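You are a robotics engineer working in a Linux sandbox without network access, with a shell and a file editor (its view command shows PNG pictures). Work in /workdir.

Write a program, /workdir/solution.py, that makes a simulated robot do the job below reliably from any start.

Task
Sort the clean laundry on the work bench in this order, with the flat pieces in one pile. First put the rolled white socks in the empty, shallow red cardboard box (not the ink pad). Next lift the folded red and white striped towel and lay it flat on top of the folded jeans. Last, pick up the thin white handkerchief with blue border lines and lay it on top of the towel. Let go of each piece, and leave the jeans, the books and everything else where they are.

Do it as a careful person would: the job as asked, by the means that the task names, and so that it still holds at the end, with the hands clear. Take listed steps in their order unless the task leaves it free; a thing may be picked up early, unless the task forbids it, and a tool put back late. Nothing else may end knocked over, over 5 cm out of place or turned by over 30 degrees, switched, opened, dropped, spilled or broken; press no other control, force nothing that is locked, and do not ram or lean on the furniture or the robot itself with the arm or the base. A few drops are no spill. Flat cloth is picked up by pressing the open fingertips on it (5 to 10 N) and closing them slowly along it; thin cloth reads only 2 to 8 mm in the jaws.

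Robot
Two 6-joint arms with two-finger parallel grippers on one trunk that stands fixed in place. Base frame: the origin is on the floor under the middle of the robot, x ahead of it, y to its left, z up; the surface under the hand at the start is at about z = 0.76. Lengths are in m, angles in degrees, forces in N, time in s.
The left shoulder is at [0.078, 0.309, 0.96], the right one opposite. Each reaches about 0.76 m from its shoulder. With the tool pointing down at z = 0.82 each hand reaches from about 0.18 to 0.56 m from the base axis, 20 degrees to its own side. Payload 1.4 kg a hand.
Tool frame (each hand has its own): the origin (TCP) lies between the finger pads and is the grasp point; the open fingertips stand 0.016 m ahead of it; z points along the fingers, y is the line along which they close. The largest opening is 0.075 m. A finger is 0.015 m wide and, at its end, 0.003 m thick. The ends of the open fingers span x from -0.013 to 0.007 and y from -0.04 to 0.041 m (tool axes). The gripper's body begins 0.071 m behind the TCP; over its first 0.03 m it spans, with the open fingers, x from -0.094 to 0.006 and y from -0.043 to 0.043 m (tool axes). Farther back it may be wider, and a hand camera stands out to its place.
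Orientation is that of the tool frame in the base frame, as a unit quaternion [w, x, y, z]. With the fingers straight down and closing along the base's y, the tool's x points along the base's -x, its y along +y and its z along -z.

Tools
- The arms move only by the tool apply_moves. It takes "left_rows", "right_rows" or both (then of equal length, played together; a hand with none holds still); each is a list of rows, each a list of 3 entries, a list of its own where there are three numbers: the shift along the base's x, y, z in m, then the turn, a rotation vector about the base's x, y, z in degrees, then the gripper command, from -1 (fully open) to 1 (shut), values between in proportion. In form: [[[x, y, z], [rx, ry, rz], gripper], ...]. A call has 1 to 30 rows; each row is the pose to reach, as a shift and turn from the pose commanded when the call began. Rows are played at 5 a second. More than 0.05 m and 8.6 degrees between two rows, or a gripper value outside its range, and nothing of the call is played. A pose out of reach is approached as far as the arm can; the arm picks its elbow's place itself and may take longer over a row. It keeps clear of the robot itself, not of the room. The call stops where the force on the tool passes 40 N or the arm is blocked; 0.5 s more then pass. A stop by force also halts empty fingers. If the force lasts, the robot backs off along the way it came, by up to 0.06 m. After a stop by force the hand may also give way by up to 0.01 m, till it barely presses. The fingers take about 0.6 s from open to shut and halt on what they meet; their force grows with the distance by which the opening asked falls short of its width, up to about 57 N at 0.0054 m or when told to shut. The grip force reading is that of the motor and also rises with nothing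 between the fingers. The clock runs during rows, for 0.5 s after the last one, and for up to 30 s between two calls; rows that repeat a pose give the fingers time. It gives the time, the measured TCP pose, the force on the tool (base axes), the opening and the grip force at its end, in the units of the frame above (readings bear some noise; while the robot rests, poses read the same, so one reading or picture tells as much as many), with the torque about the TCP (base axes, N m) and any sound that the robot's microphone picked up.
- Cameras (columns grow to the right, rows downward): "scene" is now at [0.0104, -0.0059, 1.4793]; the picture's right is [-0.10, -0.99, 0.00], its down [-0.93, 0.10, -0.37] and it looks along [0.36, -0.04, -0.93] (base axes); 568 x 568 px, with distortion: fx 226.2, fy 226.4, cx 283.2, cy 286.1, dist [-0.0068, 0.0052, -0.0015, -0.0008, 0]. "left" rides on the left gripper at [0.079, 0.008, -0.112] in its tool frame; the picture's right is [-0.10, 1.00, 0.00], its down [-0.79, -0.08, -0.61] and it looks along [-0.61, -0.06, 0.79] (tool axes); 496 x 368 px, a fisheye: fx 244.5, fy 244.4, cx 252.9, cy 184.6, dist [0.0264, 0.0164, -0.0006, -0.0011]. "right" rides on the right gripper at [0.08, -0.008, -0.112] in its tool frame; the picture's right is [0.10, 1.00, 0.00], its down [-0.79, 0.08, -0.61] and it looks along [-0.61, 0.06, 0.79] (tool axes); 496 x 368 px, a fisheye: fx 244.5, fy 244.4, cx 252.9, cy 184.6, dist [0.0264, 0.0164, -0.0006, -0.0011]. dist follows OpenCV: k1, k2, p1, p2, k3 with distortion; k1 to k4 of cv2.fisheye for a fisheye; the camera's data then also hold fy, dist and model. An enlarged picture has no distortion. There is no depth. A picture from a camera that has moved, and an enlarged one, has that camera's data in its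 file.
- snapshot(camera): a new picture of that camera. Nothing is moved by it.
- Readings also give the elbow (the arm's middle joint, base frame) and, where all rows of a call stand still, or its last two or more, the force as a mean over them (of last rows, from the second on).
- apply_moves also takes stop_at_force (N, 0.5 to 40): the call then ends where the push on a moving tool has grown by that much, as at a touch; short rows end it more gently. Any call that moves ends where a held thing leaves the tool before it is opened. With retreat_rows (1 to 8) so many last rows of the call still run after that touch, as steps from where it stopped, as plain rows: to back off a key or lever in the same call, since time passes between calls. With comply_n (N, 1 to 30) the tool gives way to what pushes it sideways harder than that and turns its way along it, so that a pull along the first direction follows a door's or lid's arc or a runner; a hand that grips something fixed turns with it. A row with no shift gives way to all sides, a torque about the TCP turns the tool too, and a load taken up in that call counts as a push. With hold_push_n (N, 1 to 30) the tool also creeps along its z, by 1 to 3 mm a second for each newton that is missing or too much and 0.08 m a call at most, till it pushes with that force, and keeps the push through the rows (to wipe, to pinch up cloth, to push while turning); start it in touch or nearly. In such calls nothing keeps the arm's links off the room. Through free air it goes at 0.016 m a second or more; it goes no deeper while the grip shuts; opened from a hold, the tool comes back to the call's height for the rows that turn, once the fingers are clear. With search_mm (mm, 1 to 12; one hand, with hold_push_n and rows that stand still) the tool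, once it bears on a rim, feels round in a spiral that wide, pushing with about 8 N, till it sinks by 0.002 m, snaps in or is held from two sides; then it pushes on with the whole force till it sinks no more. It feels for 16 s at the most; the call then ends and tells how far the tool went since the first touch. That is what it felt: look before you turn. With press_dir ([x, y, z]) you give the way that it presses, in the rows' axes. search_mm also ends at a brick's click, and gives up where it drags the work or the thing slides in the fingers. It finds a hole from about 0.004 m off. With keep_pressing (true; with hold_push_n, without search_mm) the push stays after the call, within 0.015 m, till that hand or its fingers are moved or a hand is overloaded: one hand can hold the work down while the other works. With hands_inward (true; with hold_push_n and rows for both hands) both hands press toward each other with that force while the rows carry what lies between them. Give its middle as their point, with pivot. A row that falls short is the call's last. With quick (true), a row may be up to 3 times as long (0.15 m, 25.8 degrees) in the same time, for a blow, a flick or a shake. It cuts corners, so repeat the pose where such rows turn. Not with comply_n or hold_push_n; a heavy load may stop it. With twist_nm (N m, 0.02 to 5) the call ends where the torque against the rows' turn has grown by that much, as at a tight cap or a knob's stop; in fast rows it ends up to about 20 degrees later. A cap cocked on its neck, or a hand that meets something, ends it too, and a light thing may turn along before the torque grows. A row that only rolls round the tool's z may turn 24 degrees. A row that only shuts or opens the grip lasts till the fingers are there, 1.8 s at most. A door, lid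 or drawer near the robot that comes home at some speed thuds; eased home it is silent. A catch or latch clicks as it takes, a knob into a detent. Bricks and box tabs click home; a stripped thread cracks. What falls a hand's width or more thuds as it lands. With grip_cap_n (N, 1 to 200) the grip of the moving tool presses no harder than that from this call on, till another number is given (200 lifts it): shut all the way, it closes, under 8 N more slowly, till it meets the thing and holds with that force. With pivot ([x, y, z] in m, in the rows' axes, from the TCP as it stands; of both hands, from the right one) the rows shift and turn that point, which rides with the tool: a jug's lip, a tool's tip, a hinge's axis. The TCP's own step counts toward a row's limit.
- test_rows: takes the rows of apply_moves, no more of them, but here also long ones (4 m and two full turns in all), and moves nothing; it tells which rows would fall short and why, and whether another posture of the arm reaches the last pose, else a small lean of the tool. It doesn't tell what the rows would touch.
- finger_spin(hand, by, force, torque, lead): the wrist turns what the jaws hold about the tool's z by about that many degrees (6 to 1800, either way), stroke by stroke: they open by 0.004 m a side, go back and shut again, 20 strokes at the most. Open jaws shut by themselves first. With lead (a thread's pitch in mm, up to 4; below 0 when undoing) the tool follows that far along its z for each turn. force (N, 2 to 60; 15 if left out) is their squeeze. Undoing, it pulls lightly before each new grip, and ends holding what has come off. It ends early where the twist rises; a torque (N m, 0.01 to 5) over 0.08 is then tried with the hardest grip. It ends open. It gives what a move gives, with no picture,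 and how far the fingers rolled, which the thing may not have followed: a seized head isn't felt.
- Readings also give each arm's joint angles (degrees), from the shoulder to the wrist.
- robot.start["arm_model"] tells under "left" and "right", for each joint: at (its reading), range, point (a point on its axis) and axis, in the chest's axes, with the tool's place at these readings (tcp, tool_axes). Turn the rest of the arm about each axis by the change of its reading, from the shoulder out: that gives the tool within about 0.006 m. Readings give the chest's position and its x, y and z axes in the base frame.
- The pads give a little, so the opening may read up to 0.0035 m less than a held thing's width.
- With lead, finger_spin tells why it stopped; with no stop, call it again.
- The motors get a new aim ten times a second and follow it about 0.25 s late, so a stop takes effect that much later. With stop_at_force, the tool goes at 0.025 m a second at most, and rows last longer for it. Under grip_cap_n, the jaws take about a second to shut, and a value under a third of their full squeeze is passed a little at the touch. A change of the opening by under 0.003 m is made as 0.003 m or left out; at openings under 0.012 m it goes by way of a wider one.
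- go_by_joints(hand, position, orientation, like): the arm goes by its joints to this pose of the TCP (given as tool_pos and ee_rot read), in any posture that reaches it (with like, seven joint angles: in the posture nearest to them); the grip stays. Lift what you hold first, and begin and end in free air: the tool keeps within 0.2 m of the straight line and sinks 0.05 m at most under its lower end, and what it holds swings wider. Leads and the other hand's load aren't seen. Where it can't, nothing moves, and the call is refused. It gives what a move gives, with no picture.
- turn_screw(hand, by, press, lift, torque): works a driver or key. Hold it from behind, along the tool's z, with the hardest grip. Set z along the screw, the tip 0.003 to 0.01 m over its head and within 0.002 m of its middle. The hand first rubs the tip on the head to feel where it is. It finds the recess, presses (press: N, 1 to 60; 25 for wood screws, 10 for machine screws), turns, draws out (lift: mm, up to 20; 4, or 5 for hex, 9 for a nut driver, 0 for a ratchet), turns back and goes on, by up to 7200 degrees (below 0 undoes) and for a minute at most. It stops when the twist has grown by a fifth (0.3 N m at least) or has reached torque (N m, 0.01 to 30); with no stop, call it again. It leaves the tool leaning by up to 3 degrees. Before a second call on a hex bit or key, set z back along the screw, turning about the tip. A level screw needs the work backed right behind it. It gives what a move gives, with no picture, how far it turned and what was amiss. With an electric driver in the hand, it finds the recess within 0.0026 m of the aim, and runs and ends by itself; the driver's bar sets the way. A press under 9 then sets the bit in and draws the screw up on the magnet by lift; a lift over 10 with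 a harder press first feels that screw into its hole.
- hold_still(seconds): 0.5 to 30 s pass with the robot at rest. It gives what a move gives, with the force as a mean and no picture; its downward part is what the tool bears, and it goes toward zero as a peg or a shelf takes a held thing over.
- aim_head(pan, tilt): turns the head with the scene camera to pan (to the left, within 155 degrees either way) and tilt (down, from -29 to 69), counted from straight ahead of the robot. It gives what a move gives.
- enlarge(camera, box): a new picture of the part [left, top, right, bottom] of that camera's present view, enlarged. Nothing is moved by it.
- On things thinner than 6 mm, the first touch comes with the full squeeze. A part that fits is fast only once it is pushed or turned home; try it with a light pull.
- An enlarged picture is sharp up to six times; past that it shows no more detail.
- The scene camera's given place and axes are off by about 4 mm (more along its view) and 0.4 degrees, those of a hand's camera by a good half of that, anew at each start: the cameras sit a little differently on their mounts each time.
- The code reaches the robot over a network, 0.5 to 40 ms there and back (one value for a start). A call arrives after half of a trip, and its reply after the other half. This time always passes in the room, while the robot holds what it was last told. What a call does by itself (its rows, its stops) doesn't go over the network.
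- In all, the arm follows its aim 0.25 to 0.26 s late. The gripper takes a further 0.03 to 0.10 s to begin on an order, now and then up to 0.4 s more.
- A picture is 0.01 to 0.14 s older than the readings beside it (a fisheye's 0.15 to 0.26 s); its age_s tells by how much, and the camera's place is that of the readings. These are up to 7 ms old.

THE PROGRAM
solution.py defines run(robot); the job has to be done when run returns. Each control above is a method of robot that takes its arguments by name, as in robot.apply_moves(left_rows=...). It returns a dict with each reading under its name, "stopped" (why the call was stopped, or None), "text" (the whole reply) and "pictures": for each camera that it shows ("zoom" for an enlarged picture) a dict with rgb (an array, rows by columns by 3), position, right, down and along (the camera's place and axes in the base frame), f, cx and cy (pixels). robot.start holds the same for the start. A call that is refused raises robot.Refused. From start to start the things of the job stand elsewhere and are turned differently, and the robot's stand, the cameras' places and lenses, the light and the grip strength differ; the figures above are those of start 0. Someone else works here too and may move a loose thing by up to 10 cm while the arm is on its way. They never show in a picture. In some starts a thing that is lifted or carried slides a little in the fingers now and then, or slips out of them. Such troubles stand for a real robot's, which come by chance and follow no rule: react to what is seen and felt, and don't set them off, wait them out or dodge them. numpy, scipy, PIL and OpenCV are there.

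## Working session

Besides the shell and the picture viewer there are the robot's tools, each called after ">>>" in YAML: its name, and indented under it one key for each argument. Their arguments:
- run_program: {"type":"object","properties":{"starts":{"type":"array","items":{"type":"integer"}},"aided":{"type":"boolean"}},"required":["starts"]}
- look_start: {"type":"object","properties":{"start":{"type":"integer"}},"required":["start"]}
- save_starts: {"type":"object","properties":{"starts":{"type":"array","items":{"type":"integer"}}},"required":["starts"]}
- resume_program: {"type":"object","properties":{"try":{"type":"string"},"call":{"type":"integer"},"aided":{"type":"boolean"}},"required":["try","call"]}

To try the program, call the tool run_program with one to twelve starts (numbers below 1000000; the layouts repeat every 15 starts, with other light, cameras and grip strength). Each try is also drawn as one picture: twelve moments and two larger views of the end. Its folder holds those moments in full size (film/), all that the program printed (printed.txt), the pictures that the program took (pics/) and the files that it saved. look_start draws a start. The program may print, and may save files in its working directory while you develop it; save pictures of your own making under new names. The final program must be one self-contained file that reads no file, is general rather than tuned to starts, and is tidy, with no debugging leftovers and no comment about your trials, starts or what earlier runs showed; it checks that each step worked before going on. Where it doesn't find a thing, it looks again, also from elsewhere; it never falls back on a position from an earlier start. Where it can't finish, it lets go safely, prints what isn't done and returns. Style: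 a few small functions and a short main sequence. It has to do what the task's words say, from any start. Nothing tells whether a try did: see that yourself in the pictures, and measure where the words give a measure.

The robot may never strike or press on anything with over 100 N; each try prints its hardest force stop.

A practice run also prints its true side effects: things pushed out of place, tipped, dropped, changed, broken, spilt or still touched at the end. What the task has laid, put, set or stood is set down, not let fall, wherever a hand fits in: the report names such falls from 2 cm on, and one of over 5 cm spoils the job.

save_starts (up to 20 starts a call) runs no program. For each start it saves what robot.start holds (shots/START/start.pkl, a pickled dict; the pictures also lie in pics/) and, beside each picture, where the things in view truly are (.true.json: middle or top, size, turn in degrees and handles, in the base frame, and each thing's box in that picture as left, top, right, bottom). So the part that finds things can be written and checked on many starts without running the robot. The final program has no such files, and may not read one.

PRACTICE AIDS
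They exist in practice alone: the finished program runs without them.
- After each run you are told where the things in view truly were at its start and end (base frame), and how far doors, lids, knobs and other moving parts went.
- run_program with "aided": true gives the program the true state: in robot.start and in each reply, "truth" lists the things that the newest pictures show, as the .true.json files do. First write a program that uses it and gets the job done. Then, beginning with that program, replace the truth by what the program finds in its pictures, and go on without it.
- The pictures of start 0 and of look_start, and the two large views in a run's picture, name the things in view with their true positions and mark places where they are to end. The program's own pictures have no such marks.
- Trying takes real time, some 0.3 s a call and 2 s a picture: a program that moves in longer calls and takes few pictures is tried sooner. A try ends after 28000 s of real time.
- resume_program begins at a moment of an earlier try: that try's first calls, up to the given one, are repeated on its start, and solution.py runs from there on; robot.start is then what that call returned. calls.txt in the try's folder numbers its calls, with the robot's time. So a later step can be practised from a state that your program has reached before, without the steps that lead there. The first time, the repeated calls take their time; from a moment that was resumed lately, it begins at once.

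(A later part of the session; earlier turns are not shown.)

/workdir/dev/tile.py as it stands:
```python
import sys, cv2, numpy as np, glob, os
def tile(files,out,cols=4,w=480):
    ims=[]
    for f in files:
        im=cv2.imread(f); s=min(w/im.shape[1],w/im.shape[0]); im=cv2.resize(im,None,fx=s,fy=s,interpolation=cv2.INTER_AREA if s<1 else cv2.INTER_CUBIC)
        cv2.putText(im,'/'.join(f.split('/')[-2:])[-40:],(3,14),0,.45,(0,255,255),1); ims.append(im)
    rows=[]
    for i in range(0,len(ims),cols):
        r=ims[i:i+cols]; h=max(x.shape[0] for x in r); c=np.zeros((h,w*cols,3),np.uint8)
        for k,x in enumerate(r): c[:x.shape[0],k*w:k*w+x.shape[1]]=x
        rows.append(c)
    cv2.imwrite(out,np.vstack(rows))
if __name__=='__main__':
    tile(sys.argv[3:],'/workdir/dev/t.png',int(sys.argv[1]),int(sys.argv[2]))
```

>>> run_program:
  starts: [31,32,34,35,36,37,38,39,40,41,42,43]
  aided: true

```text
start 31: the program ran to its end; ended at 96 s after 73 calls; force stops 0; side effects: none; picture: runs/009_start31/film.png
truly, at the start (base frame, m): rolled socks middle [0.288, 0.479, 0.79], turned 70.0 degrees; red box top [0.278, 0.299, 0.764], turned 99.0 degrees; folded tea towel middle [0.448, -0.309, 0.858], turned -87.0 degrees; folded jeans middle [0.47, 0.002, 0.776], turned -87.0 degrees; handkerchief middle [0.606, 0.325, 0.779], its own corners [[0.474, 0.441, 0.779], [0.491, 0.193, 0.78], [0.739, 0.213, 0.779], [0.723, 0.454, 0.781]], 100% lying open; red card box middle [0.278, 0.299, 0.773], turned 99.0 degrees; book middle [0.458, -0.299, 0.835], turned -87.0 degrees; book middle [0.458, -0.299, 0.805], turned -87.0 degrees; book middle [0.458, -0.299, 0.775], turned -87.0 degrees; left bench drawer middle [0.41, 0.324, 0.645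], slid to 0.0 (shut 0.0, open 0.32); table ironing board middle [0.6, 0.425, 0.769], turned -87.0 degrees; right bench drawer middle [0.446, -0.285, 0.645], slid to 0.0 (shut 0.0, open 0.32); iron heat dial middle [0.667, 0.566, 0.909], turned to 0.0 degrees (shut 0.0, open 270.0)
truly, at the end (base frame, m): rolled socks middle [0.28, 0.299, 0.794], turned 8.0 degrees; folded tea towel middle [0.483, 0.003, 0.8], turned -81.0 degrees; folded jeans middle [0.47, 0.002, 0.776], turned -87.0 degrees; handkerchief middle [0.498, 0.017, 0.816], its own corners [[0.516, 0.114, 0.793], [0.452, 0.049, 0.808], [0.471, 0.008, 0.812], [0.57, 0.055, 0.792]], 40% lying open; recipe card middle [0.326, -0.528, 0.761], turned -87.0 degrees; red card box middle [0.278, 0.299, 0.773], turned 99.0 degrees; recipe card middle [0.431, -0.521, 0.761], turned -87.0 degrees; book middle [0.458, -0.299, 0.835], turned -87.0 degrees; book middle [0.458, -0.299, 0.805], turned -87.0 degrees; book middle [0.458, -0.299, 0.775], turned -87.0 degrees; cassette middle [0.562, -0.444, 0.764], turned -97.0 degrees; cassette middle [0.565, -0.574, 0.764], turned -79.0 degrees; left bench drawer middle [0.41, 0.324, 0.645], slid to 0.0 (shut 0.0, open 0.32)
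truly, parts that move: left bench drawer slides from 0 (shut) to 320 (open) mm: 0 at the start, 0 to 0 on the way, 0 at the end; right bench drawer slides from 0 (shut) to 320 (open) mm: 0 at the start, 0 to 0 on the way, 0 at the end; iron heat dial turns from 0 (shut) to 270 (open) degrees: 0 at the start, 0 to 0 on the way, 0 at the end; disc player play key slides from 0 (shut) to 2 (open) mm: -0 at the start, -0 to -0 on the way, -0 at the end; disc player skip key slides from 0 (shut) to 2 (open) mm: -0 at the start, -0 to -0 on the way, -0 at the end; disc player open catch slides from 0 (shut) to 6 (open) mm: -0 at the start, -0 to -0 on the way, -0 at the end
towel-jeans [0.013 0.001 0.024] 0
hankie-towel [0.015 0.014 0.016] 0.4 path 0

start 32: the program ran to its end; ended at 101 s after 72 calls; force stops 0; side effects: none; picture: runs/009_start32/film.png
truly, at the start (base frame, m): rolled socks middle [0.428, 0.284, 0.79], turned -115.0 degrees; red box top [0.414, 0.122, 0.764], turned -7.0 degrees; folded tea towel middle [0.494, -0.467, 0.858], turned -91.0 degrees; folded jeans middle [0.533, -0.17, 0.776], turned -96.0 degrees; handkerchief middle [0.705, 0.15, 0.779], its own corners [[0.583, 0.278, 0.779], [0.58, 0.029, 0.78], [0.828, 0.028, 0.779], [0.832, 0.27, 0.781]], 100% lying open; book middle [0.505, -0.459, 0.835], turned -91.0 degrees; book middle [0.505, -0.459, 0.805], turned -91.0 degrees; book middle [0.505, -0.459, 0.775], turned -91.0 degrees; red card box middle [0.414, 0.122, 0.773], turned -7.0 degrees; right bench drawer middle [0.494, -0.444, 0.645], slid to 0.0 (shut 0.0, open 0.32)
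truly, at the end (base frame, m): rolled socks middle [0.408, 0.124, 0.795], turned 83.0 degrees; folded tea towel middle [0.544, -0.177, 0.8], turned -105.0 degrees; folded jeans middle [0.533, -0.17, 0.776], turned -96.0 degrees; handkerchief middle [0.564, -0.14, 0.812], its own corners [[0.595, -0.112, 0.792], [0.535, -0.101, 0.808], [0.559, -0.159, 0.813], [0.651, -0.093, 0.808]], 42% lying open; book middle [0.504, -0.459, 0.835], turned -91.0 degrees; recipe card middle [0.354, -0.675, 0.761], turned -91.0 degrees; book middle [0.505, -0.459, 0.805], turned -91.0 degrees; book middle [0.505, -0.459, 0.775], turned -91.0 degrees; recipe card middle [0.459, -0.678, 0.761], turned -91.0 degrees
truly, parts that move: right bench drawer slides from 0 (shut) to 320 (open) mm: 0 at the start, 0 to 0 on the way, 0 at the end; left bench drawer slides from 0 (shut) to 320 (open) mm: 0 at the start, 0 to 0 on the way, 0 at the end; iron heat dial turns from 0 (shut) to 270 (open) degrees: 0 at the start, 0 to 0 on the way, 0 at the end; disc player play key slides from 0 (shut) to 2 (open) mm: -0 at the start, -0 to -0 on the way, -0 at the end; disc player skip key slides from 0 (shut) to 2 (open) mm: -0 at the start, -0 to -0 on the way, -0 at the end; disc player open catch slides from 0 (shut) to 6 (open) mm: -0 at the start, -0 to -0 on the way, -0 at the end
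towel-jeans [ 0.011 -0.007  0.024] 0
hankie-towel [0.02  0.037 0.012] 0.42 path 0

start 34: the program ran to its end; ended at 104 s after 73 calls; force stops 0; side effects: none; picture: runs/009_start34/film.png
truly, at the start (base frame, m): rolled socks middle [0.382, 0.45, 0.79], turned 91.0 degrees; red box top [0.301, 0.178, 0.764], turned 63.0 degrees; folded tea towel middle [0.366, -0.39, 0.858], turned -95.0 degrees; folded jeans middle [0.432, -0.086, 0.776], turned -95.0 degrees; handkerchief middle [0.613, 0.214, 0.779], its own corners [[0.499, 0.349, 0.779], [0.481, 0.101, 0.78], [0.728, 0.085, 0.779], [0.747, 0.326, 0.781]], 100% lying open; red card box middle [0.301, 0.178, 0.773], turned 63.0 degrees; book middle [0.377, -0.382, 0.835], turned -95.0 degrees; book middle [0.377, -0.382, 0.805], turned -95.0 degrees; book middle [0.377, -0.382, 0.775], turned -95.0 degrees; left bench drawer middle [0.419, 0.241, 0.645], slid to 0.0 (shut 0.0, open 0.32); table ironing board middle [0.622, 0.314, 0.769], turned -95.0 degrees; right bench drawer middle [0.367, -0.366, 0.645], slid to 0.0 (shut 0.0, open 0.32); rubber stamp middle [0.633, -0.314, 0.799], turned -95.0 degrees
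truly, at the end (base frame, m): rolled socks middle [0.297, 0.176, 0.794], turned -25.0 degrees; folded tea towel middle [0.444, -0.078, 0.8], turned -84.0 degrees; folded jeans middle [0.432, -0.086, 0.776], turned -95.0 degrees; handkerchief middle [0.435, -0.065, 0.817], its own corners [[0.466, 0.05, 0.792], [0.43, -0.045, 0.808], [0.408, -0.084, 0.809], [0.513, 0.011, 0.819]], 31% lying open; book middle [0.377, -0.382, 0.835], turned -95.0 degrees; recipe card middle [0.213, -0.589, 0.761], turned -95.0 degrees; book middle [0.377, -0.382, 0.805], turned -95.0 degrees; recipe card middle [0.318, -0.598, 0.761], turned -95.0 degrees; book middle [0.377, -0.382, 0.775], turned -95.0 degrees; cassette middle [0.458, -0.54, 0.764], turned -105.0 degrees; cassette middle [0.442, -0.669, 0.764], turned -87.0 degrees; red card box middle [0.301, 0.179, 0.773], turned 63.0 degrees; right bench drawer middle [0.367, -0.366, 0.645], slid to 0.0 (shut 0.0, open 0.32); disc player play key middle [0.589, -0.536, 0.801], slid to -0.0 (shut 0.0, open 0.002); disc player skip key middle [0.587, -0.565, 0.801], slid to -0.0 (shut 0.0, open 0.002); cassette middle [0.532, -0.672, 0.764], turned -100.0 degrees
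truly, parts that move: left bench drawer slides from 0 (shut) to 320 (open) mm: 0 at the start, 0 to 0 on the way, 0 at the end; right bench drawer slides from 0 (shut) to 320 (open) mm: 0 at the start, 0 to 0 on the way, 0 at the end; disc player play key slides from 0 (shut) to 2 (open) mm: -0 at the start, -0 to -0 on the way, -0 at the end; disc player skip key slides from 0 (shut) to 2 (open) mm: -0 at the start, -0 to -0 on the way, -0 at the end; iron heat dial turns from 0 (shut) to 270 (open) degrees: 0 at the start, 0 to 0 on the way, 0 at the end
towel-jeans [0.012 0.008 0.024] 0
hankie-towel [-0.009  0.013  0.017] 0.31 path 0

start 35: the program ran to its end; ended at 105 s after 72 calls; force stops 0; side effects: none; picture: runs/009_start35/film.png
truly, at the start (base frame, m): rolled socks middle [0.298, 0.477, 0.79], turned 61.0 degrees; red box top [0.346, 0.26, 0.764], turned 2.0 degrees; folded tea towel middle [0.424, -0.3, 0.858], turned -86.0 degrees; folded jeans middle [0.398, -0.029, 0.776], turned -88.0 degrees; handkerchief middle [0.572, 0.336, 0.779], its own corners [[0.438, 0.451, 0.779], [0.459, 0.203, 0.78], [0.706, 0.227, 0.779], [0.686, 0.468, 0.781]], 100% lying open; book middle [0.434, -0.29, 0.835], turned -86.0 degrees; book middle [0.434, -0.29, 0.805], turned -86.0 degrees; red card box middle [0.346, 0.26, 0.773], turned 2.0 degrees; book middle [0.434, -0.29, 0.775], turned -86.0 degrees; table ironing board middle [0.564, 0.436, 0.769], turned -86.0 degrees; left bench drawer middle [0.375, 0.332, 0.645], slid to 0.0 (shut 0.0, open 0.32); iron heat dial middle [0.628, 0.578, 0.909], turned to 0.0 degrees (shut 0.0, open 270.0); iron middle [0.628, 0.581, 0.921], turned -94.0 degrees; right bench drawer middle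 [0.422, -0.276, 0.645], slid to 0.0 (shut 0.0, open 0.32)
truly, at the end (base frame, m): rolled socks middle [0.343, 0.263, 0.794], turned -86.0 degrees; folded tea towel middle [0.411, -0.024, 0.8], turned -88.0 degrees; folded jeans middle [0.398, -0.029, 0.776], turned -88.0 degrees; handkerchief middle [0.416, -0.011, 0.812], its own corners [[0.48, 0.092, 0.792], [0.409, 0.017, 0.808], [0.43, -0.014, 0.813], [0.528, 0.041, 0.792]], 46% lying open; recipe card middle [0.306, -0.521, 0.761], turned -86.0 degrees; recipe card middle [0.41, -0.513, 0.761], turned -86.0 degrees; book middle [0.434, -0.29, 0.835], turned -86.0 degrees; red card box middle [0.345, 0.26, 0.773], turned 2.0 degrees; book middle [0.434, -0.29, 0.805], turned -86.0 degrees; book middle [0.434, -0.29, 0.775], turned -86.0 degrees; cassette middle [0.54, -0.433, 0.764], turned -96.0 degrees; cassette middle [0.544, -0.563, 0.764], turned -78.0 degrees; table ironing board middle [0.564, 0.436, 0.769], turned -86.0 degrees; iron heat dial middle [0.628, 0.578, 0.909], turned to 0.0 degrees (shut 0.0, open 270.0); iron middle [0.628, 0.581, 0.921], turned -94.0 degrees
truly, parts that move: left bench drawer slides from 0 (shut) to 320 (open) mm: 0 at the start, 0 to 0 on the way, 0 at the end; iron heat dial turns from 0 (shut) to 270 (open) degrees: 0 at the start, 0 to 0 on the way, 0 at the end; right bench drawer slides from 0 (shut) to 320 (open) mm: 0 at the start, 0 to 0 on the way, 0 at the end; disc player play key slides from 0 (shut) to 2 (open) mm: -0 at the start, -0 to -0 on the way, -0 at the end; disc player skip key slides from 0 (shut) to 2 (open) mm: -0 at the start, -0 to -0 on the way, -0 at the end; disc player open catch slides from 0 (shut) to 6 (open) mm: -0 at the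 start, -0 to -0 on the way, -0 at the end
towel-jeans [0.013 0.005 0.024] 0
hankie-towel [0.005 0.013 0.012] 0.46 path 1

start 36: the program ran to its end; ended at 101 s after 76 calls; force stops 0; side effects: none; picture: runs/009_start36/film.png
truly, at the start (base frame, m): rolled socks middle [0.38, 0.308, 0.79], turned 157.0 degrees; red box top [0.385, 0.149, 0.764], turned -92.0 degrees; folded tea towel middle [0.414, -0.401, 0.858], turned -92.0 degrees; folded jeans middle [0.375, -0.136, 0.776], turned -96.0 degrees; handkerchief middle [0.633, 0.214, 0.779], its own corners [[0.513, 0.343, 0.779], [0.506, 0.095, 0.78], [0.754, 0.09, 0.779], [0.762, 0.332, 0.781]], 100% lying open; red card box middle [0.385, 0.149, 0.773], turned -92.0 degrees; book middle [0.424, -0.393, 0.835], turned -92.0 degrees; book middle [0.424, -0.393, 0.805], turned -92.0 degrees; book middle [0.424, -0.393, 0.775], turned -92.0 degrees; left bench drawer middle [0.437, 0.232, 0.645], slid to 0.0 (shut 0.0, open 0.32)
truly, at the end (base frame, m): rolled socks middle [0.388, 0.147, 0.794], turned 176.0 degrees; folded tea towel middle [0.389, -0.135, 0.8], turned -97.0 degrees; folded jeans middle [0.375, -0.136, 0.776], turned -96.0 degrees; handkerchief middle [0.391, -0.12, 0.812], its own corners [[0.408, 0.019, 0.772], [0.358, -0.16, 0.809], [0.367, -0.146, 0.808], [0.533, -0.104, 0.795]], 53% lying open; recipe card middle [0.271, -0.607, 0.761], turned -92.0 degrees; book middle [0.424, -0.393, 0.835], turned -92.0 degrees; book middle [0.424, -0.393, 0.805], turned -92.0 degrees; recipe card middle [0.376, -0.611, 0.761], turned -92.0 degrees; book middle [0.424, -0.393, 0.775], turned -92.0 degrees; cassette middle [0.513, -0.546, 0.764], turned -102.0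 degrees; cassette middle [0.503, -0.676, 0.764], turned -84.0 degrees; right bench drawer middle [0.414, -0.377, 0.645], slid to 0.0 (shut 0.0, open 0.32)
truly, parts that move: left bench drawer slides from 0 (shut) to 320 (open) mm: 0 at the start, 0 to 0 on the way, 0 at the end; right bench drawer slides from 0 (shut) to 320 (open) mm: 0 at the start, 0 to 0 on the way, 0 at the end; iron heat dial turns from 0 (shut) to 270 (open) degrees: 0 at the start, 0 to 0 on the way, 0 at the end; disc player play key slides from 0 (shut) to 2 (open) mm: -0 at the start, -0 to -0 on the way, -0 at the end; disc player skip key slides from 0 (shut) to 2 (open) mm: -0 at the start, -0 to -0 on the way, -0 at the end; disc player open catch slides from 0 (shut) to 6 (open) mm: -0 at the start, -0 to -0 on the way, -0 at the end
towel-jeans [0.014 0.001 0.024] 0
hankie-towel [0.002 0.015 0.012] 0.53 path 0

start 37: the program ran to its end; ended at 150 s after 87 calls; force stops 0; side effects: none; picture: runs/009_start37/film.png
truly, at the start (base frame, m): rolled socks middle [0.319, 0.375, 0.79], turned 75.0 degrees; red box top [0.365, 0.226, 0.764], turned -178.0 degrees; folded tea towel middle [0.438, -0.336, 0.858], turned -88.0 degrees; folded jeans middle [0.447, -0.058, 0.776], turned -87.0 degrees; handkerchief middle [0.607, 0.294, 0.779], its own corners [[0.477, 0.413, 0.779], [0.49, 0.165, 0.78], [0.737, 0.18, 0.779], [0.726, 0.422, 0.781]], 100% lying open; red card box middle [0.365, 0.226, 0.773], turned -178.0 degrees; book middle [0.447, -0.327, 0.835], turned -88.0 degrees; book middle [0.447, -0.327, 0.805], turned -88.0 degrees; book middle [0.447, -0.327, 0.775], turned -88.0 degrees; left bench drawer middle [0.411, 0.297, 0.645],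 slid to 0.0 (shut 0.0, open 0.32); right bench drawer middle [0.436, -0.313, 0.645], slid to 0.0 (shut 0.0, open 0.32); rubber stamp middle [0.693, -0.227, 0.799], turned -88.0 degrees
truly, at the end (base frame, m): rolled socks middle [0.363, 0.228, 0.794], turned -87.0 degrees; folded tea towel middle [0.462, -0.053, 0.8], turned -84.0 degrees; folded jeans middle [0.447, -0.058, 0.776], turned -87.0 degrees; handkerchief middle [0.423, -0.087, 0.819], its own corners [[0.418, 0.003, 0.808], [0.416, -0.024, 0.808], [0.435, -0.074, 0.808], [0.485, -0.034, 0.813]], 27% lying open; recipe card middle [0.312, -0.553, 0.761], turned -88.0 degrees; recipe card middle [0.417, -0.549, 0.761], turned -88.0 degrees; book middle [0.447, -0.327, 0.835], turned -88.0 degrees; book middle [0.447, -0.327, 0.805], turned -88.0 degrees; book middle [0.447, -0.327, 0.775], turned -88.0 degrees; red card box middle [0.364, 0.226, 0.773], turned -178.0 degrees; cassette middle [0.549, -0.473, 0.764], turned -98.0 degrees; cassette middle [0.549, -0.603, 0.764], turned -80.0 degrees
truly, parts that move: left bench drawer slides from 0 (shut) to 320 (open) mm: 0 at the start, 0 to 0 on the way, 0 at the end; right bench drawer slides from 0 (shut) to 320 (open) mm: 0 at the start, 0 to 0 on the way, 0 at the end; iron heat dial turns from 0 (shut) to 270 (open) degrees: 0 at the start, 0 to 0 on the way, 0 at the end; disc player play key slides from 0 (shut) to 2 (open) mm: -0 at the start, -0 to -0 on the way, -0 at the end; disc player skip key slides from 0 (shut) to 2 (open) mm: -0 at the start, -0 to -0 on the way, -0 at the end; disc player open catch slides from 0 (shut) to 6 (open) mm: -0 at the start, -0 to -0 on the way, -0 at the end
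towel-jeans [0.015 0.005 0.024] 0
the handkerchief is not in the hand
hankie-towel [-0.039 -0.034  0.019] 0.27 path 2

start 38: the program ran to its end; ended at 95 s after 72 calls; force stops 0; side effects: none; picture: runs/009_start38/film.png
truly, at the start (base frame, m): rolled socks middle [0.307, 0.33, 0.79], turned -13.0 degrees; red box top [0.279, 0.196, 0.764], turned -101.0 degrees; folded tea towel middle [0.386, -0.39, 0.858], turned -90.0 degrees; folded jeans middle [0.416, -0.101, 0.776], turned 86.0 degrees; handkerchief middle [0.585, 0.231, 0.779], its own corners [[0.461, 0.356, 0.779], [0.462, 0.108, 0.78], [0.71, 0.111, 0.779], [0.71, 0.353, 0.781]], 100% lying open; red card box middle [0.279, 0.196, 0.773], turned -101.0 degrees; book middle [0.396, -0.382, 0.835], turned -90.0 degrees; book middle [0.396, -0.382, 0.805], turned -90.0 degrees; book middle [0.396, -0.382, 0.775], turned -90.0 degrees; left bench drawer middle [0.389, 0.243, 0.645], slid to 0.0 (shut 0.0, open 0.32); right bench drawer middle [0.385, -0.367, 0.645], slid to 0.0 (shut 0.0, open 0.32); table ironing board middle [0.586, 0.332, 0.769], turned -90.0 degrees; rubber stamp middle [0.647, -0.293, 0.799], turned -90.0 degrees
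truly, at the end (base frame, m): rolled socks middle [0.279, 0.196, 0.794], turned -11.0 degrees; folded tea towel middle [0.413, -0.094, 0.8], turned -82.0 degrees; folded jeans middle [0.416, -0.101, 0.776], turned 86.0 degrees; handkerchief middle [0.421, -0.088, 0.817], its own corners [[0.474, 0.006, 0.795], [0.386, -0.051, 0.808], [0.38, -0.102, 0.811], [0.543, -0.077, 0.795]], 43% lying open; book middle [0.396, -0.382, 0.835], turned -90.0 degrees; recipe card middle [0.25, -0.601, 0.761], turned -90.0 degrees; book middle [0.396, -0.382, 0.805], turned -90.0 degrees; recipe card middle [0.355, -0.602, 0.761], turned -90.0 degrees; book middle [0.396, -0.382, 0.775], turned -90.0 degrees; cassette middle [0.49, -0.532, 0.764], turned -100.0 degrees; red card box middle [0.279, 0.196, 0.773], turned -101.0 degrees; cassette middle [0.484, -0.662, 0.764], turned -82.0 degrees; right bench drawer middle [0.385, -0.367, 0.645], slid to 0.0 (shut 0.0, open 0.32)
truly, parts that move: left bench drawer slides from 0 (shut) to 320 (open) mm: 0 at the start, 0 to 0 on the way, 0 at the end; right bench drawer slides from 0 (shut) to 320 (open) mm: 0 at the start, 0 to 0 on the way, 0 at the end; iron heat dial turns from 0 (shut) to 270 (open) degrees: 0 at the start, 0 to 0 on the way, 0 at the end; disc player play key slides from 0 (shut) to 2 (open) mm: -0 at the start, -0 to -0 on the way, -0 at the end; disc player skip key slides from 0 (shut) to 2 (open) mm: -0 at the start, -0 to -0 on the way, -0 at the end; disc player open catch slides from 0 (shut) to 6 (open) mm: -0 at the start, -0 to -0 on the way, -0 at the end
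towel-jeans [-0.003  0.007  0.024] 0
hankie-towel [0.008 0.006 0.017] 0.43 path 0

start 39: the program ran to its end; ended at 111 s after 83 calls; force stops 0; side effects: none; picture: runs/009_start39/film.png
truly, at the start (base frame, m): rolled socks middle [0.4, 0.228, 0.79], turned 64.0 degrees; red box top [0.313, 0.054, 0.764], turned 94.0 degrees; folded tea towel middle [0.39, -0.519, 0.858], turned -96.0 degrees; folded jeans middle [0.461, -0.216, 0.776], turned -96.0 degrees; handkerchief middle [0.647, 0.082, 0.779], its own corners [[0.535, 0.218, 0.779], [0.512, -0.03, 0.78], [0.76, -0.049, 0.779], [0.782, 0.191, 0.781]], 100% lying open; red card box middle [0.313, 0.054, 0.773], turned 94.0 degrees; book middle [0.401, -0.511, 0.835], turned -96.0 degrees; book middle [0.401, -0.511, 0.805], turned -96.0 degrees; book middle [0.401, -0.511, 0.775], turned -96.0 degrees; left bench drawer middle [0.453, 0.112, 0.645], slid to 0.0 (shut 0.0, open 0.32); right bench drawer middle [0.392, -0.495, 0.645], slid to 0.0 (shut 0.0, open 0.32); rubber stamp middle [0.659, -0.447, 0.799], turned -96.0 degrees
truly, at the end (base frame, m): rolled socks middle [0.31, 0.044, 0.795], turned 6.0 degrees; folded tea towel middle [0.471, -0.218, 0.8], turned -95.0 degrees; folded jeans middle [0.461, -0.216, 0.776], turned -96.0 degrees; handkerchief middle [0.471, -0.213, 0.816], its own corners [[0.563, -0.131, 0.795], [0.455, -0.212, 0.809], [0.416, -0.219, 0.81], [0.571, -0.184, 0.794]], 37% lying open; book middle [0.401, -0.511, 0.835], turned -96.0 degrees; book middle [0.401, -0.511, 0.805], turned -96.0 degrees; book middle [0.401, -0.511, 0.775], turned -96.0 degrees; recipe card middle [0.235, -0.715, 0.761], turned -96.0 degrees; recipe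 card middle [0.339, -0.726, 0.761], turned -96.0 degrees; cassette middle [0.48, -0.67, 0.764], turned -106.0 degrees; right bench drawer middle [0.392, -0.495, 0.645], slid to 0.0 (shut 0.0, open 0.32)
truly, parts that move: left bench drawer slides from 0 (shut) to 320 (open) mm: 0 at the start, 0 to 0 on the way, 0 at the end; right bench drawer slides from 0 (shut) to 320 (open) mm: 0 at the start, 0 to 0 on the way, 0 at the end; iron heat dial turns from 0 (shut) to 270 (open) degrees: 0 at the start, 0 to 0 on the way, 0 at the end; disc player play key slides from 0 (shut) to 2 (open) mm: -0 at the start, -0 to -0 on the way, -0 at the end; disc player skip key slides from 0 (shut) to 2 (open) mm: -0 at the start, -0 to -0 on the way, -0 at the end; disc player open catch slides from 0 (shut) to 6 (open) mm: -0 at the start, -0 to -0 on the way, -0 at the end
towel-jeans [ 0.01  -0.002  0.024] 0
the handkerchief is not in the hand
hankie-towel [0.    0.005 0.016] 0.37 path 2

start 40: the program ran to its end; ended at 96 s after 72 calls; force stops 0; side effects: none; picture: runs/009_start40/film.png
truly, at the start (base frame, m): rolled socks middle [0.325, 0.47, 0.79], turned -49.0 degrees; red box top [0.333, 0.279, 0.764], turned 93.0 degrees; folded tea towel middle [0.435, -0.309, 0.858], turned -89.0 degrees; folded jeans middle [0.457, -0.002, 0.776], turned 90.0 degrees; handkerchief middle [0.619, 0.317, 0.779], its own corners [[0.491, 0.44, 0.779], [0.499, 0.191, 0.78], [0.746, 0.201, 0.779], [0.741, 0.442, 0.781]], 100% lying open; red card box middle [0.333, 0.279, 0.773], turned 93.0 degrees; book middle [0.444, -0.3, 0.835], turned -89.0 degrees; book middle [0.444, -0.3, 0.805], turned -89.0 degrees; book middle [0.444, -0.3, 0.775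], turned -89.0 degrees; left bench drawer middle [0.422, 0.325, 0.645], slid to 0.0 (shut 0.0, open 0.32); table ironing board middle [0.617, 0.418, 0.769], turned -89.0 degrees; right bench drawer middle [0.433, -0.285, 0.645], slid to 0.0 (shut 0.0, open 0.32)
truly, at the end (base frame, m): rolled socks middle [0.338, 0.282, 0.794], turned 4.0 degrees; folded tea towel middle [0.469, 0.003, 0.8], turned -82.0 degrees; folded jeans middle [0.457, -0.002, 0.776], turned 90.0 degrees; handkerchief middle [0.47, -0.009, 0.815], its own corners [[0.526, 0.109, 0.792], [0.407, -0.055, 0.809], [0.425, -0.06, 0.81], [0.577, 0.047, 0.795]], 42% lying open; recipe card middle [0.303, -0.523, 0.761], turned -89.0 degrees; recipe card middle [0.408, -0.521, 0.761], turned -89.0 degrees; book middle [0.444, -0.3, 0.835], turned -89.0 degrees; red card box middle [0.333, 0.279, 0.773], turned 93.0 degrees; book middle [0.444, -0.3, 0.805], turned -89.0 degrees; book middle [0.444, -0.3, 0.775], turned -89.0 degrees; cassette middle [0.542, -0.448, 0.764], turned -99.0 degrees; cassette middle [0.539, -0.578, 0.764], turned -81.0 degrees
truly, parts that move: left bench drawer slides from 0 (shut) to 320 (open) mm: 0 at the start, 0 to 0 on the way, 0 at the end; right bench drawer slides from 0 (shut) to 320 (open) mm: 0 at the start, 0 to 0 on the way, 0 at the end; iron heat dial turns from 0 (shut) to 270 (open) degrees: 0 at the start, 0 to 0 on the way, 0 at the end; disc player play key slides from 0 (shut) to 2 (open) mm: -0 at the start, -0 to -0 on the way, -0 at the end; disc player skip key slides from 0 (shut) to 2 (open) mm: -0 at the start, -0 to -0 on the way, -0 at the end; disc player open catch slides from 0 (shut) to 6 (open) mm: -0 at the start, -0 to -0 on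 the way, -0 at the end
towel-jeans [0.012 0.005 0.024] 0
hankie-towel [ 0.001 -0.012  0.015] 0.42 path 2

start 41: the program ran to its end; ended at 90 s after 69 calls; force stops 0; side effects: none; picture: runs/009_start41/film.png
truly, at the start (base frame, m): rolled socks middle [0.396, 0.263, 0.79], turned -132.0 degrees; red box top [0.397, 0.12, 0.764], turned -98.0 degrees; folded tea towel middle [0.413, -0.429, 0.858], turned -95.0 degrees; folded jeans middle [0.481, -0.125, 0.776], turned -95.0 degrees; handkerchief middle [0.663, 0.174, 0.779], its own corners [[0.55, 0.309, 0.779], [0.53, 0.062, 0.78], [0.778, 0.045, 0.779], [0.798, 0.285, 0.781]], 100% lying open; red card box middle [0.397, 0.12, 0.773], turned -98.0 degrees; book middle [0.424, -0.421, 0.835], turned -95.0 degrees; book middle [0.424, -0.421, 0.805], turned -95.0 degrees; book middle [0.424, -0.421, 0.775], turned -95.0 degrees; left bench drawer middle [0.469, 0.203, 0.645], slid to 0.0 (shut 0.0, open 0.32); table ironing board middle [0.672, 0.275, 0.769], turned -95.0 degrees
truly, at the end (base frame, m): rolled socks middle [0.398, 0.128, 0.794], turned 171.0 degrees; folded tea towel middle [0.487, -0.128, 0.8], turned -108.0 degrees; folded jeans middle [0.481, -0.125, 0.776], turned -95.0 degrees; handkerchief middle [0.487, -0.104, 0.81], its own corners [[0.49, 0.037, 0.771], [0.434, -0.15, 0.808], [0.487, -0.096, 0.813], [0.615, -0.07, 0.792]], 53% lying open; book middle [0.424, -0.421, 0.835], turned -95.0 degrees; recipe card middle [0.26, -0.627, 0.761], turned -95.0 degrees; book middle [0.424, -0.421, 0.805], turned -95.0 degrees; recipe card middle [0.365, -0.636, 0.761], turned -95.0 degrees; book middle [0.424, -0.421, 0.775], turned -95.0 degrees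; cassette middle [0.505, -0.579, 0.764], turned -105.0 degrees; cassette middle [0.489, -0.708, 0.764], turned -87.0 degrees; right bench drawer middle [0.415, -0.405, 0.645], slid to 0.0 (shut 0.0, open 0.32)
truly, parts that move: left bench drawer slides from 0 (shut) to 320 (open) mm: 0 at the start, 0 to 0 on the way, 0 at the end; right bench drawer slides from 0 (shut) to 320 (open) mm: 0 at the start, 0 to 0 on the way, 0 at the end; iron heat dial turns from 0 (shut) to 270 (open) degrees: 0 at the start, 0 to 0 on the way, 0 at the end; disc player play key slides from 0 (shut) to 2 (open) mm: -0 at the start, -0 to -0 on the way, -0 at the end; disc player skip key slides from 0 (shut) to 2 (open) mm: -0 at the start, -0 to -0 on the way, -0 at the end; disc player open catch slides from 0 (shut) to 6 (open) mm: -0 at the start, -0 to -0 on the way, -0 at the end
towel-jeans [ 0.006 -0.003  0.024] 0
hankie-towel [0.    0.024 0.01 ] 0.53 path 2

start 42: the program ran to its end; ended at 98 s after 72 calls; force stops 0; side effects: none; picture: runs/009_start42/film.png
truly, at the start (base frame, m): rolled socks middle [0.333, 0.416, 0.79], turned 129.0 degrees; red box top [0.29, 0.216, 0.764], turned -77.0 degrees; folded tea towel middle [0.38, -0.333, 0.858], turned -89.0 degrees; folded jeans middle [0.416, -0.024, 0.776], turned -89.0 degrees; handkerchief middle [0.568, 0.292, 0.779], its own corners [[0.441, 0.415, 0.779], [0.447, 0.167, 0.78], [0.695, 0.175, 0.779], [0.69, 0.416, 0.781]], 100% lying open; red card box middle [0.29, 0.216, 0.773], turned -77.0 degrees; book middle [0.39, -0.324, 0.835], turned -89.0 degrees; book middle [0.39, -0.324, 0.805], turned -89.0 degrees; book middle [0.39, -0.324, 0.775], turned -89.0 degrees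; left bench drawer middle [0.371, 0.301, 0.645], slid to 0.0 (shut 0.0, open 0.32); table ironing board middle [0.566, 0.393, 0.769], turned -89.0 degrees; right bench drawer middle [0.379, -0.309, 0.645], slid to 0.0 (shut 0.0, open 0.32)
truly, at the end (base frame, m): rolled socks middle [0.291, 0.217, 0.794], turned -169.0 degrees; folded tea towel middle [0.423, -0.029, 0.8], turned -77.0 degrees; folded jeans middle [0.416, -0.024, 0.776], turned -89.0 degrees; handkerchief middle [0.426, -0.016, 0.817], its own corners [[0.47, 0.084, 0.792], [0.394, -0.014, 0.809], [0.416, -0.032, 0.808], [0.512, 0.059, 0.793]], 41% lying open; recipe card middle [0.247, -0.546, 0.761], turned -89.0 degrees; recipe card middle [0.352, -0.545, 0.761], turned -89.0 degrees; book middle [0.39, -0.324, 0.835], turned -89.0 degrees; book middle [0.39, -0.324, 0.805], turned -89.0 degrees; book middle [0.39, -0.324, 0.775], turned -89.0 degrees; cassette middle [0.486, -0.473, 0.764], turned -99.0 degrees; cassette middle [0.483, -0.603, 0.764], turned -81.0 degrees; red card box middle [0.29, 0.216, 0.773], turned -77.0 degrees; iron heat dial middle [0.639, 0.53, 0.909], turned to 0.0 degrees (shut 0.0, open 270.0); table ironing board middle [0.566, 0.393, 0.769], turned -89.0 degrees; cassette middle [0.573, -0.597, 0.764], turned -94.0 degrees; iron middle [0.639, 0.533, 0.921], turned -98.0 degrees
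truly, parts that move: left bench drawer slides from 0 (shut) to 320 (open) mm: 0 at the start, 0 to 0 on the way, 0 at the end; right bench drawer slides from 0 (shut) to 320 (open) mm: 0 at the start, 0 to 0 on the way, 0 at the end; iron heat dial turns from 0 (shut) to 270 (open) degrees: 0 at the start, 0 to 0 on the way, 0 at the end; disc player play key slides from 0 (shut) to 2 (open) mm: -0 at the start, -0 to -0 on the way, -0 at the end; disc player skip key slides from 0 (shut) to 2 (open) mm: -0 at the start, -0 to -0 on the way, -0 at the end; disc player open catch slides from 0 (shut) to 6 (open) mm: -0 at the start, -0 to -0 on the way, -0 at the end
towel-jeans [ 0.007 -0.005  0.024] 0
hankie-towel [0.003 0.013 0.017] 0.41 path 0

start 43: the program ran to its end; ended at 105 s after 71 calls; force stops 0; side effects: none; picture: runs/009_start43/film.png
truly, at the start (base frame, m): rolled socks middle [0.329, 0.309, 0.79], turned -138.0 degrees; red box top [0.333, 0.138, 0.764], turned -101.0 degrees; folded tea towel middle [0.362, -0.402, 0.858], turned -95.0 degrees; folded jeans middle [0.399, -0.102, 0.776], turned -92.0 degrees; handkerchief middle [0.612, 0.201, 0.779], its own corners [[0.499, 0.336, 0.779], [0.48, 0.088, 0.78], [0.727, 0.071, 0.779], [0.747, 0.311, 0.781]], 100% lying open; red card box middle [0.333, 0.138, 0.773], turned -101.0 degrees; book middle [0.373, -0.395, 0.835], turned -95.0 degrees; book middle [0.373, -0.395, 0.805], turned -95.0 degrees; book middle [0.373, -0.395, 0.775], turned -95.0 degrees; rubber stamp middle [0.63, -0.327, 0.799], turned -95.0 degrees; right bench drawer middle [0.364, -0.379, 0.645], slid to 0.0 (shut 0.0, open 0.32); left bench drawer middle [0.418, 0.229, 0.645],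 slid to 0.0 (shut 0.0, open 0.32); sponge middle [0.682, -0.081, 0.776]; cassette middle [0.454, -0.553, 0.764], turned -105.0 degrees
truly, at the end (base frame, m): rolled socks middle [0.338, 0.145, 0.794], turned 166.0 degrees; red box top [0.333, 0.138, 0.764], turned -101.0 degrees; folded tea towel middle [0.342, -0.135, 0.8], turned -134.0 degrees; folded jeans middle [0.399, -0.101, 0.776], turned -92.0 degrees; handkerchief middle [0.384, -0.099, 0.811], its own corners [[0.44, -0.023, 0.792], [0.373, -0.09, 0.809], [0.345, -0.078, 0.813], [0.463, -0.094, 0.792]], 32% lying open; book middle [0.401, -0.416, 0.835], turned -97.0 degrees; recipe card middle [0.209, -0.601, 0.761], turned -95.0 degrees; book middle [0.382, -0.403, 0.805], turned -94.0 degrees; recipe card middle [0.313, -0.61, 0.761], turned -95.0 degrees; book middle [0.373, -0.395, 0.775], turned -95.0 degrees; cassette middle [0.454, -0.553, 0.764], turned -105.0 degrees; cassette middle [0.438, -0.682, 0.764], turned -87.0 degrees; disc player play key middle [0.585, -0.549, 0.801], slid to -0.0 (shut 0.0, open 0.002); disc player skip key middle [0.582, -0.578, 0.801], slid to -0.0 (shut 0.0, open 0.002); cassette middle [0.528, -0.685, 0.764], turned -100.0 degrees; red card box middle [0.333, 0.138, 0.773], turned -101.0 degrees
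truly, parts that move: right bench drawer slides from 0 (shut) to 320 (open) mm: 0 at the start, 0 to 0 on the way, 0 at the end; left bench drawer slides from 0 (shut) to 320 (open) mm: 0 at the start, 0 to 0 on the way, 0 at the end; disc player play key slides from 0 (shut) to 2 (open) mm: -0 at the start, -0 to -0 on the way, -0 at the end; disc player skip key slides from 0 (shut) to 2 (open) mm: -0 at the start, -0 to -0 on the way, -0 at the end; iron heat dial turns from 0 (shut) to 270 (open) degrees: 0 at the start, 0 to 0 on the way, 0 at the end; disc player open catch slides from 0 (shut) to 6 (open) mm: -0 at the start, -0 to -0 on the way, -0 at the end
towel-jeans [-0.057 -0.034  0.024] 0
hankie-towel [0.042 0.036 0.011] 0.32 path 0
```

```bash
cd /workdir; sed -n '/s1R/,/s2R/p' runs/009_start43/log.txt | cut -c1-200; sed -n '/_s1L/,/_s2L/p' runs/009_start43/log.txt | cut -c1-260 | head -40; for s in 37 39; do echo == $s; grep -B7 -A3 "left the tool" runs/009_start$s/log.txt | cut -c1-150; done; grep -h "!" runs/009_*/log.txt | cut -c1-110 | sort | uniq -c | sort -rn | head; python3 dev/tile.py 4 420 runs/009_start43/*_{tip,in,up,down}.png runs/009_start42/*_{tip,in,up,down}.png runs/009_start34/*_{tip,in,up,down}.png
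```

```text
      TRUE 08_zoom_s1L rolled socks [0.338, 0.145, 0.794] 166.0 0 
t=34.0 l n=19 d=[ 0.202 -0.446 -0.025] g=-1.0 -> [0.421 0.056 0.998] F[-4.5, 3.0, -1.7] w=0.0745 q[35, -5, 0, 131, -9, 81, -48]
t=37.2 l n=13 d=[-0.124 -0.401 -0.096] g=1.0 -> [ 0.303 -0.347  0.91 ] F[-2.3, 10.0, 2.0] w=0.0 q[68, 56, 0, 79, -31, 72, -95]
t=37.9 l n=1 d=[-0.005  0.002 -0.008] g=1.0 -> [ 0.297 -0.348  0.908] F[0.6, -1.7, 1.7] w=0.0 q[69, 56, 0, 80, -31, 72, -95]
t=39.1 l n=3 d=[-0.004  0.073 -0.006] g=1.0 -> [ 0.29  -0.279  0.897] F[1.7, -4.9, -2.3] w=0.0 q[66, 46, 0, 103, -45, 70, -95]
t=40.5 l n=4 d=[ 0.004  0.004 -0.035] g=-0.8 -> [ 0.289 -0.274  0.863] F[-1.7, 0.4, -0.2] w=0.0675 q[66, 50, 0, 104, -47, 69, -95]
t=41.2 l n=1 d=[ 0.005 -0.001 -0.   ] g=-0.8 -> [ 0.29  -0.273  0.858] F[-3.6, 5.2, 1.2] w=0.0675 q[66, 51, 0, 104, -48, 69, -95]
t=42.7 l n=5 d=[ 0.008 -0.072  0.005] g=-0.8 -> [ 0.303 -0.343  0.858] F[-3.5, 10.5, 2.9] w=0.0675 q[68, 62, 0, 80, -36, 72, -94]
t=43.5 l n=1 d=[-0.005 -0.002  0.005] g=-0.8 -> [ 0.301 -0.344  0.86 ] F[-1.1, 3.8, -1.4] w=0.0675 q[69, 62, 0, 80, -37, 73, -94]
   -- in
      TRUE 11_zoom_in folded tea towel [0.308, -0.406, 0.84] -121.0 48 
t=46.7 l n=6 d=[0. 0. 0.] g=1.0 -> [ 0.301 -0.355  0.903] F[0.1, -0.8, 0.5] w=0.0101 q[69, 62, 0, 79, -44, 73, -95]
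   -- shut
t=48.4 l n=5 d=[0.   0.   0.06] g=1.0 -> [ 0.3   -0.348  0.925] F[1.7, -4.7, -4.5] w=0.0101 q[69, 55, 0, 80, -32, 73, -95]
   -- up
      TRUE 12_zoom_up folded tea towel [0.302, -0.42, 0.876] -142.0 16 
   test ['every row is in reach']
   -- plan 0 33 -80
t=51.4 l n=12 d=[0.03  0.297 0.   ] g=1.0 -> [ 0.331 -0.047  0.914] F[2.1, -2.3, -0.7] w=0.0101 q[44, 12, 0, 146, -41, 57, -103]
   -- over
t=52.3 l n=2 d=[-0.001 -0.004 -0.012] g=1.0 -> [ 0.33  -0.05   0.909] F[-1.0, 0.8, -2.2] w=0.0101 q[45, 9, 0, 139, -22, 59, -111]
t=53.1 l n=1 d=[-0.    -0.001 -0.022] g=1.0 -> [ 0.333 -0.057  0.906] F[0.0, 5.1, 3.8] w=0.0098 q[46, 11, 0, 139, -25, 60, -111]
   -- low
t=56.7 l n=12 d=[-0.003  0.006 -0.094] g=1.0 -> [ 0.341 -0.064  0.83 ] F[0.1, 2.7, 5.5] w=0.0269 q[46, 31, 0, 140, -48, 60, -110]
   -- down
      TRUE 13_zoom_down folded tea towel [0.347, -0.137, 0.81] -137.0 4 
t=58.1 l n=4 d=[0. 0. 0.] g=0.0 -> [ 0.341 -0.064  0.831] F[-0.3, 2.7, 6.8] w=0.0367 q[46, 31, 0, 140, -48, 60, -111]
t=60.3 l n=8 d=[-0.016  0.055  0.008] g=0.0 -> [ 0.326 -0.011  0.83 ] F[1.7, -4.2, -0.1] w=0.0367 q[41, 22, 0, 149, -40, 57, -114]
   -- out
t=63.1 l n=11 d=[0.   0.   0.17] g=0.0 -> [0.312 0.01  0.968] F[-2.2, 2.6, -4.2] w=0.0371 q[54, -6, 0, 124, 16, 93, -33]
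t=67.4 l n=18 d=[-0.092  0.49   0.052] g=-1.0 -> [0.22  0.497 1.025] F[0.7, 1.4, 1.5] w=0.0731 q[-50, -5, 0, 98, 74, 86, -15]
t=68.1 r n=1 d=[-0.001 -0.003  0.   ] g=-1.0 -> [ 0.221 -0.501  1.02 ] F[-1.0, 2.6, -1.3] w=0.0749 q[-50, -4, 0, 98, 74, 87, -15]
      TRUE 14_zoom_s2L folded tea towel [0.342, -0.135, 0.8] -134.0 0 
== 37
t=86.0 l n=10 d=[0. 0. 0.] g=1.0 -> [0.614 0.225 0.792] F[-0.3, 0.9, 4.0] w=0.0067 q[8, 63, 0, 50, 42, 94, 9]
laypath 2
t=87.6 l n=5 d=[-0.011  0.002  0.082] g=1.0 -> [0.593 0.229 0.846] F[-6.4, 1.2, -2.9] w=0.0067 q[8, 57, 0, 49, 52, 94, 9]
t=90.1 l n=10 d=[-0.022 -0.032  0.166] g=1.0 -> [0.576 0.193 1.019] F[-4.7, 1.6, -4.7] w=0.0067 q[13, 43, 0, 38, 66, 97, 13]
t=92.1 l n=7 d=[ 0.01  -0.089  0.002] g=1.0 -> [0.585 0.106 1.028] F[-12.2, 2.9, -6.3] w=0.0064 q[17, 44, 0, 38, 58, 75, -17]
t=94.1 l n=7 d=[-0.062 -0.079 -0.075] g=1.0 -> [0.521 0.026 0.955] F[-11.3, 6.3, -4.3] w=0.0061 q[29, 47, 0, 44, 59, 83, -11]
t=96.6 l n=6 d=[-0.064 -0.074 -0.022] g=1.0 -> [ 0.458 -0.048  0.932] F[-0.4, 0.5, -0.8] w=0.0 q[41, 50, 0, 44, 61, 89, 0] 
    ! stopped in row 6 (left hand): the held thing left the tool; the commanded pose is now the measured one
t=97.6 l n=2 d=[0.    0.    0.048] g=1.0 -> [ 0.456 -0.047  0.982] F[-1.0, -0.5, 1.0] w=0.0 q[41, 58, 0, 16, 80, 90, 0]
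t=100.9 l n=14 d=[-0.236  0.547  0.038] g=-1.0 -> [0.217 0.495 1.018] F[-2.5, -4.6, -4.7] w=0.0746 q[-50, -4, 0, 99, 74, 86, -15]
      TRUE 16_zoom_s30L handkerchief [0.486, -0.061, 0.815]   0.52
== 39
      1     ! stopped in row 6 (left hand): the held thing left the tool; the commanded pose is now the measured one
      1     ! left hand out of reach, approached as far as the arm can: row 7 (row 7: joint 6 at its end (1 is at the 
      1     ! left hand out of reach, approached as far as the arm can: row 6 (row 6: joint 6 at its end (1 is at the 
      1     ! left hand out of reach, approached as far as the arm can: row 3 (row 3: the arm is stretched; short by 0
      1     ! left hand out of reach, approached as far as the arm can: row 2 (row 2: joint 4 at its end (1 is at the 
```

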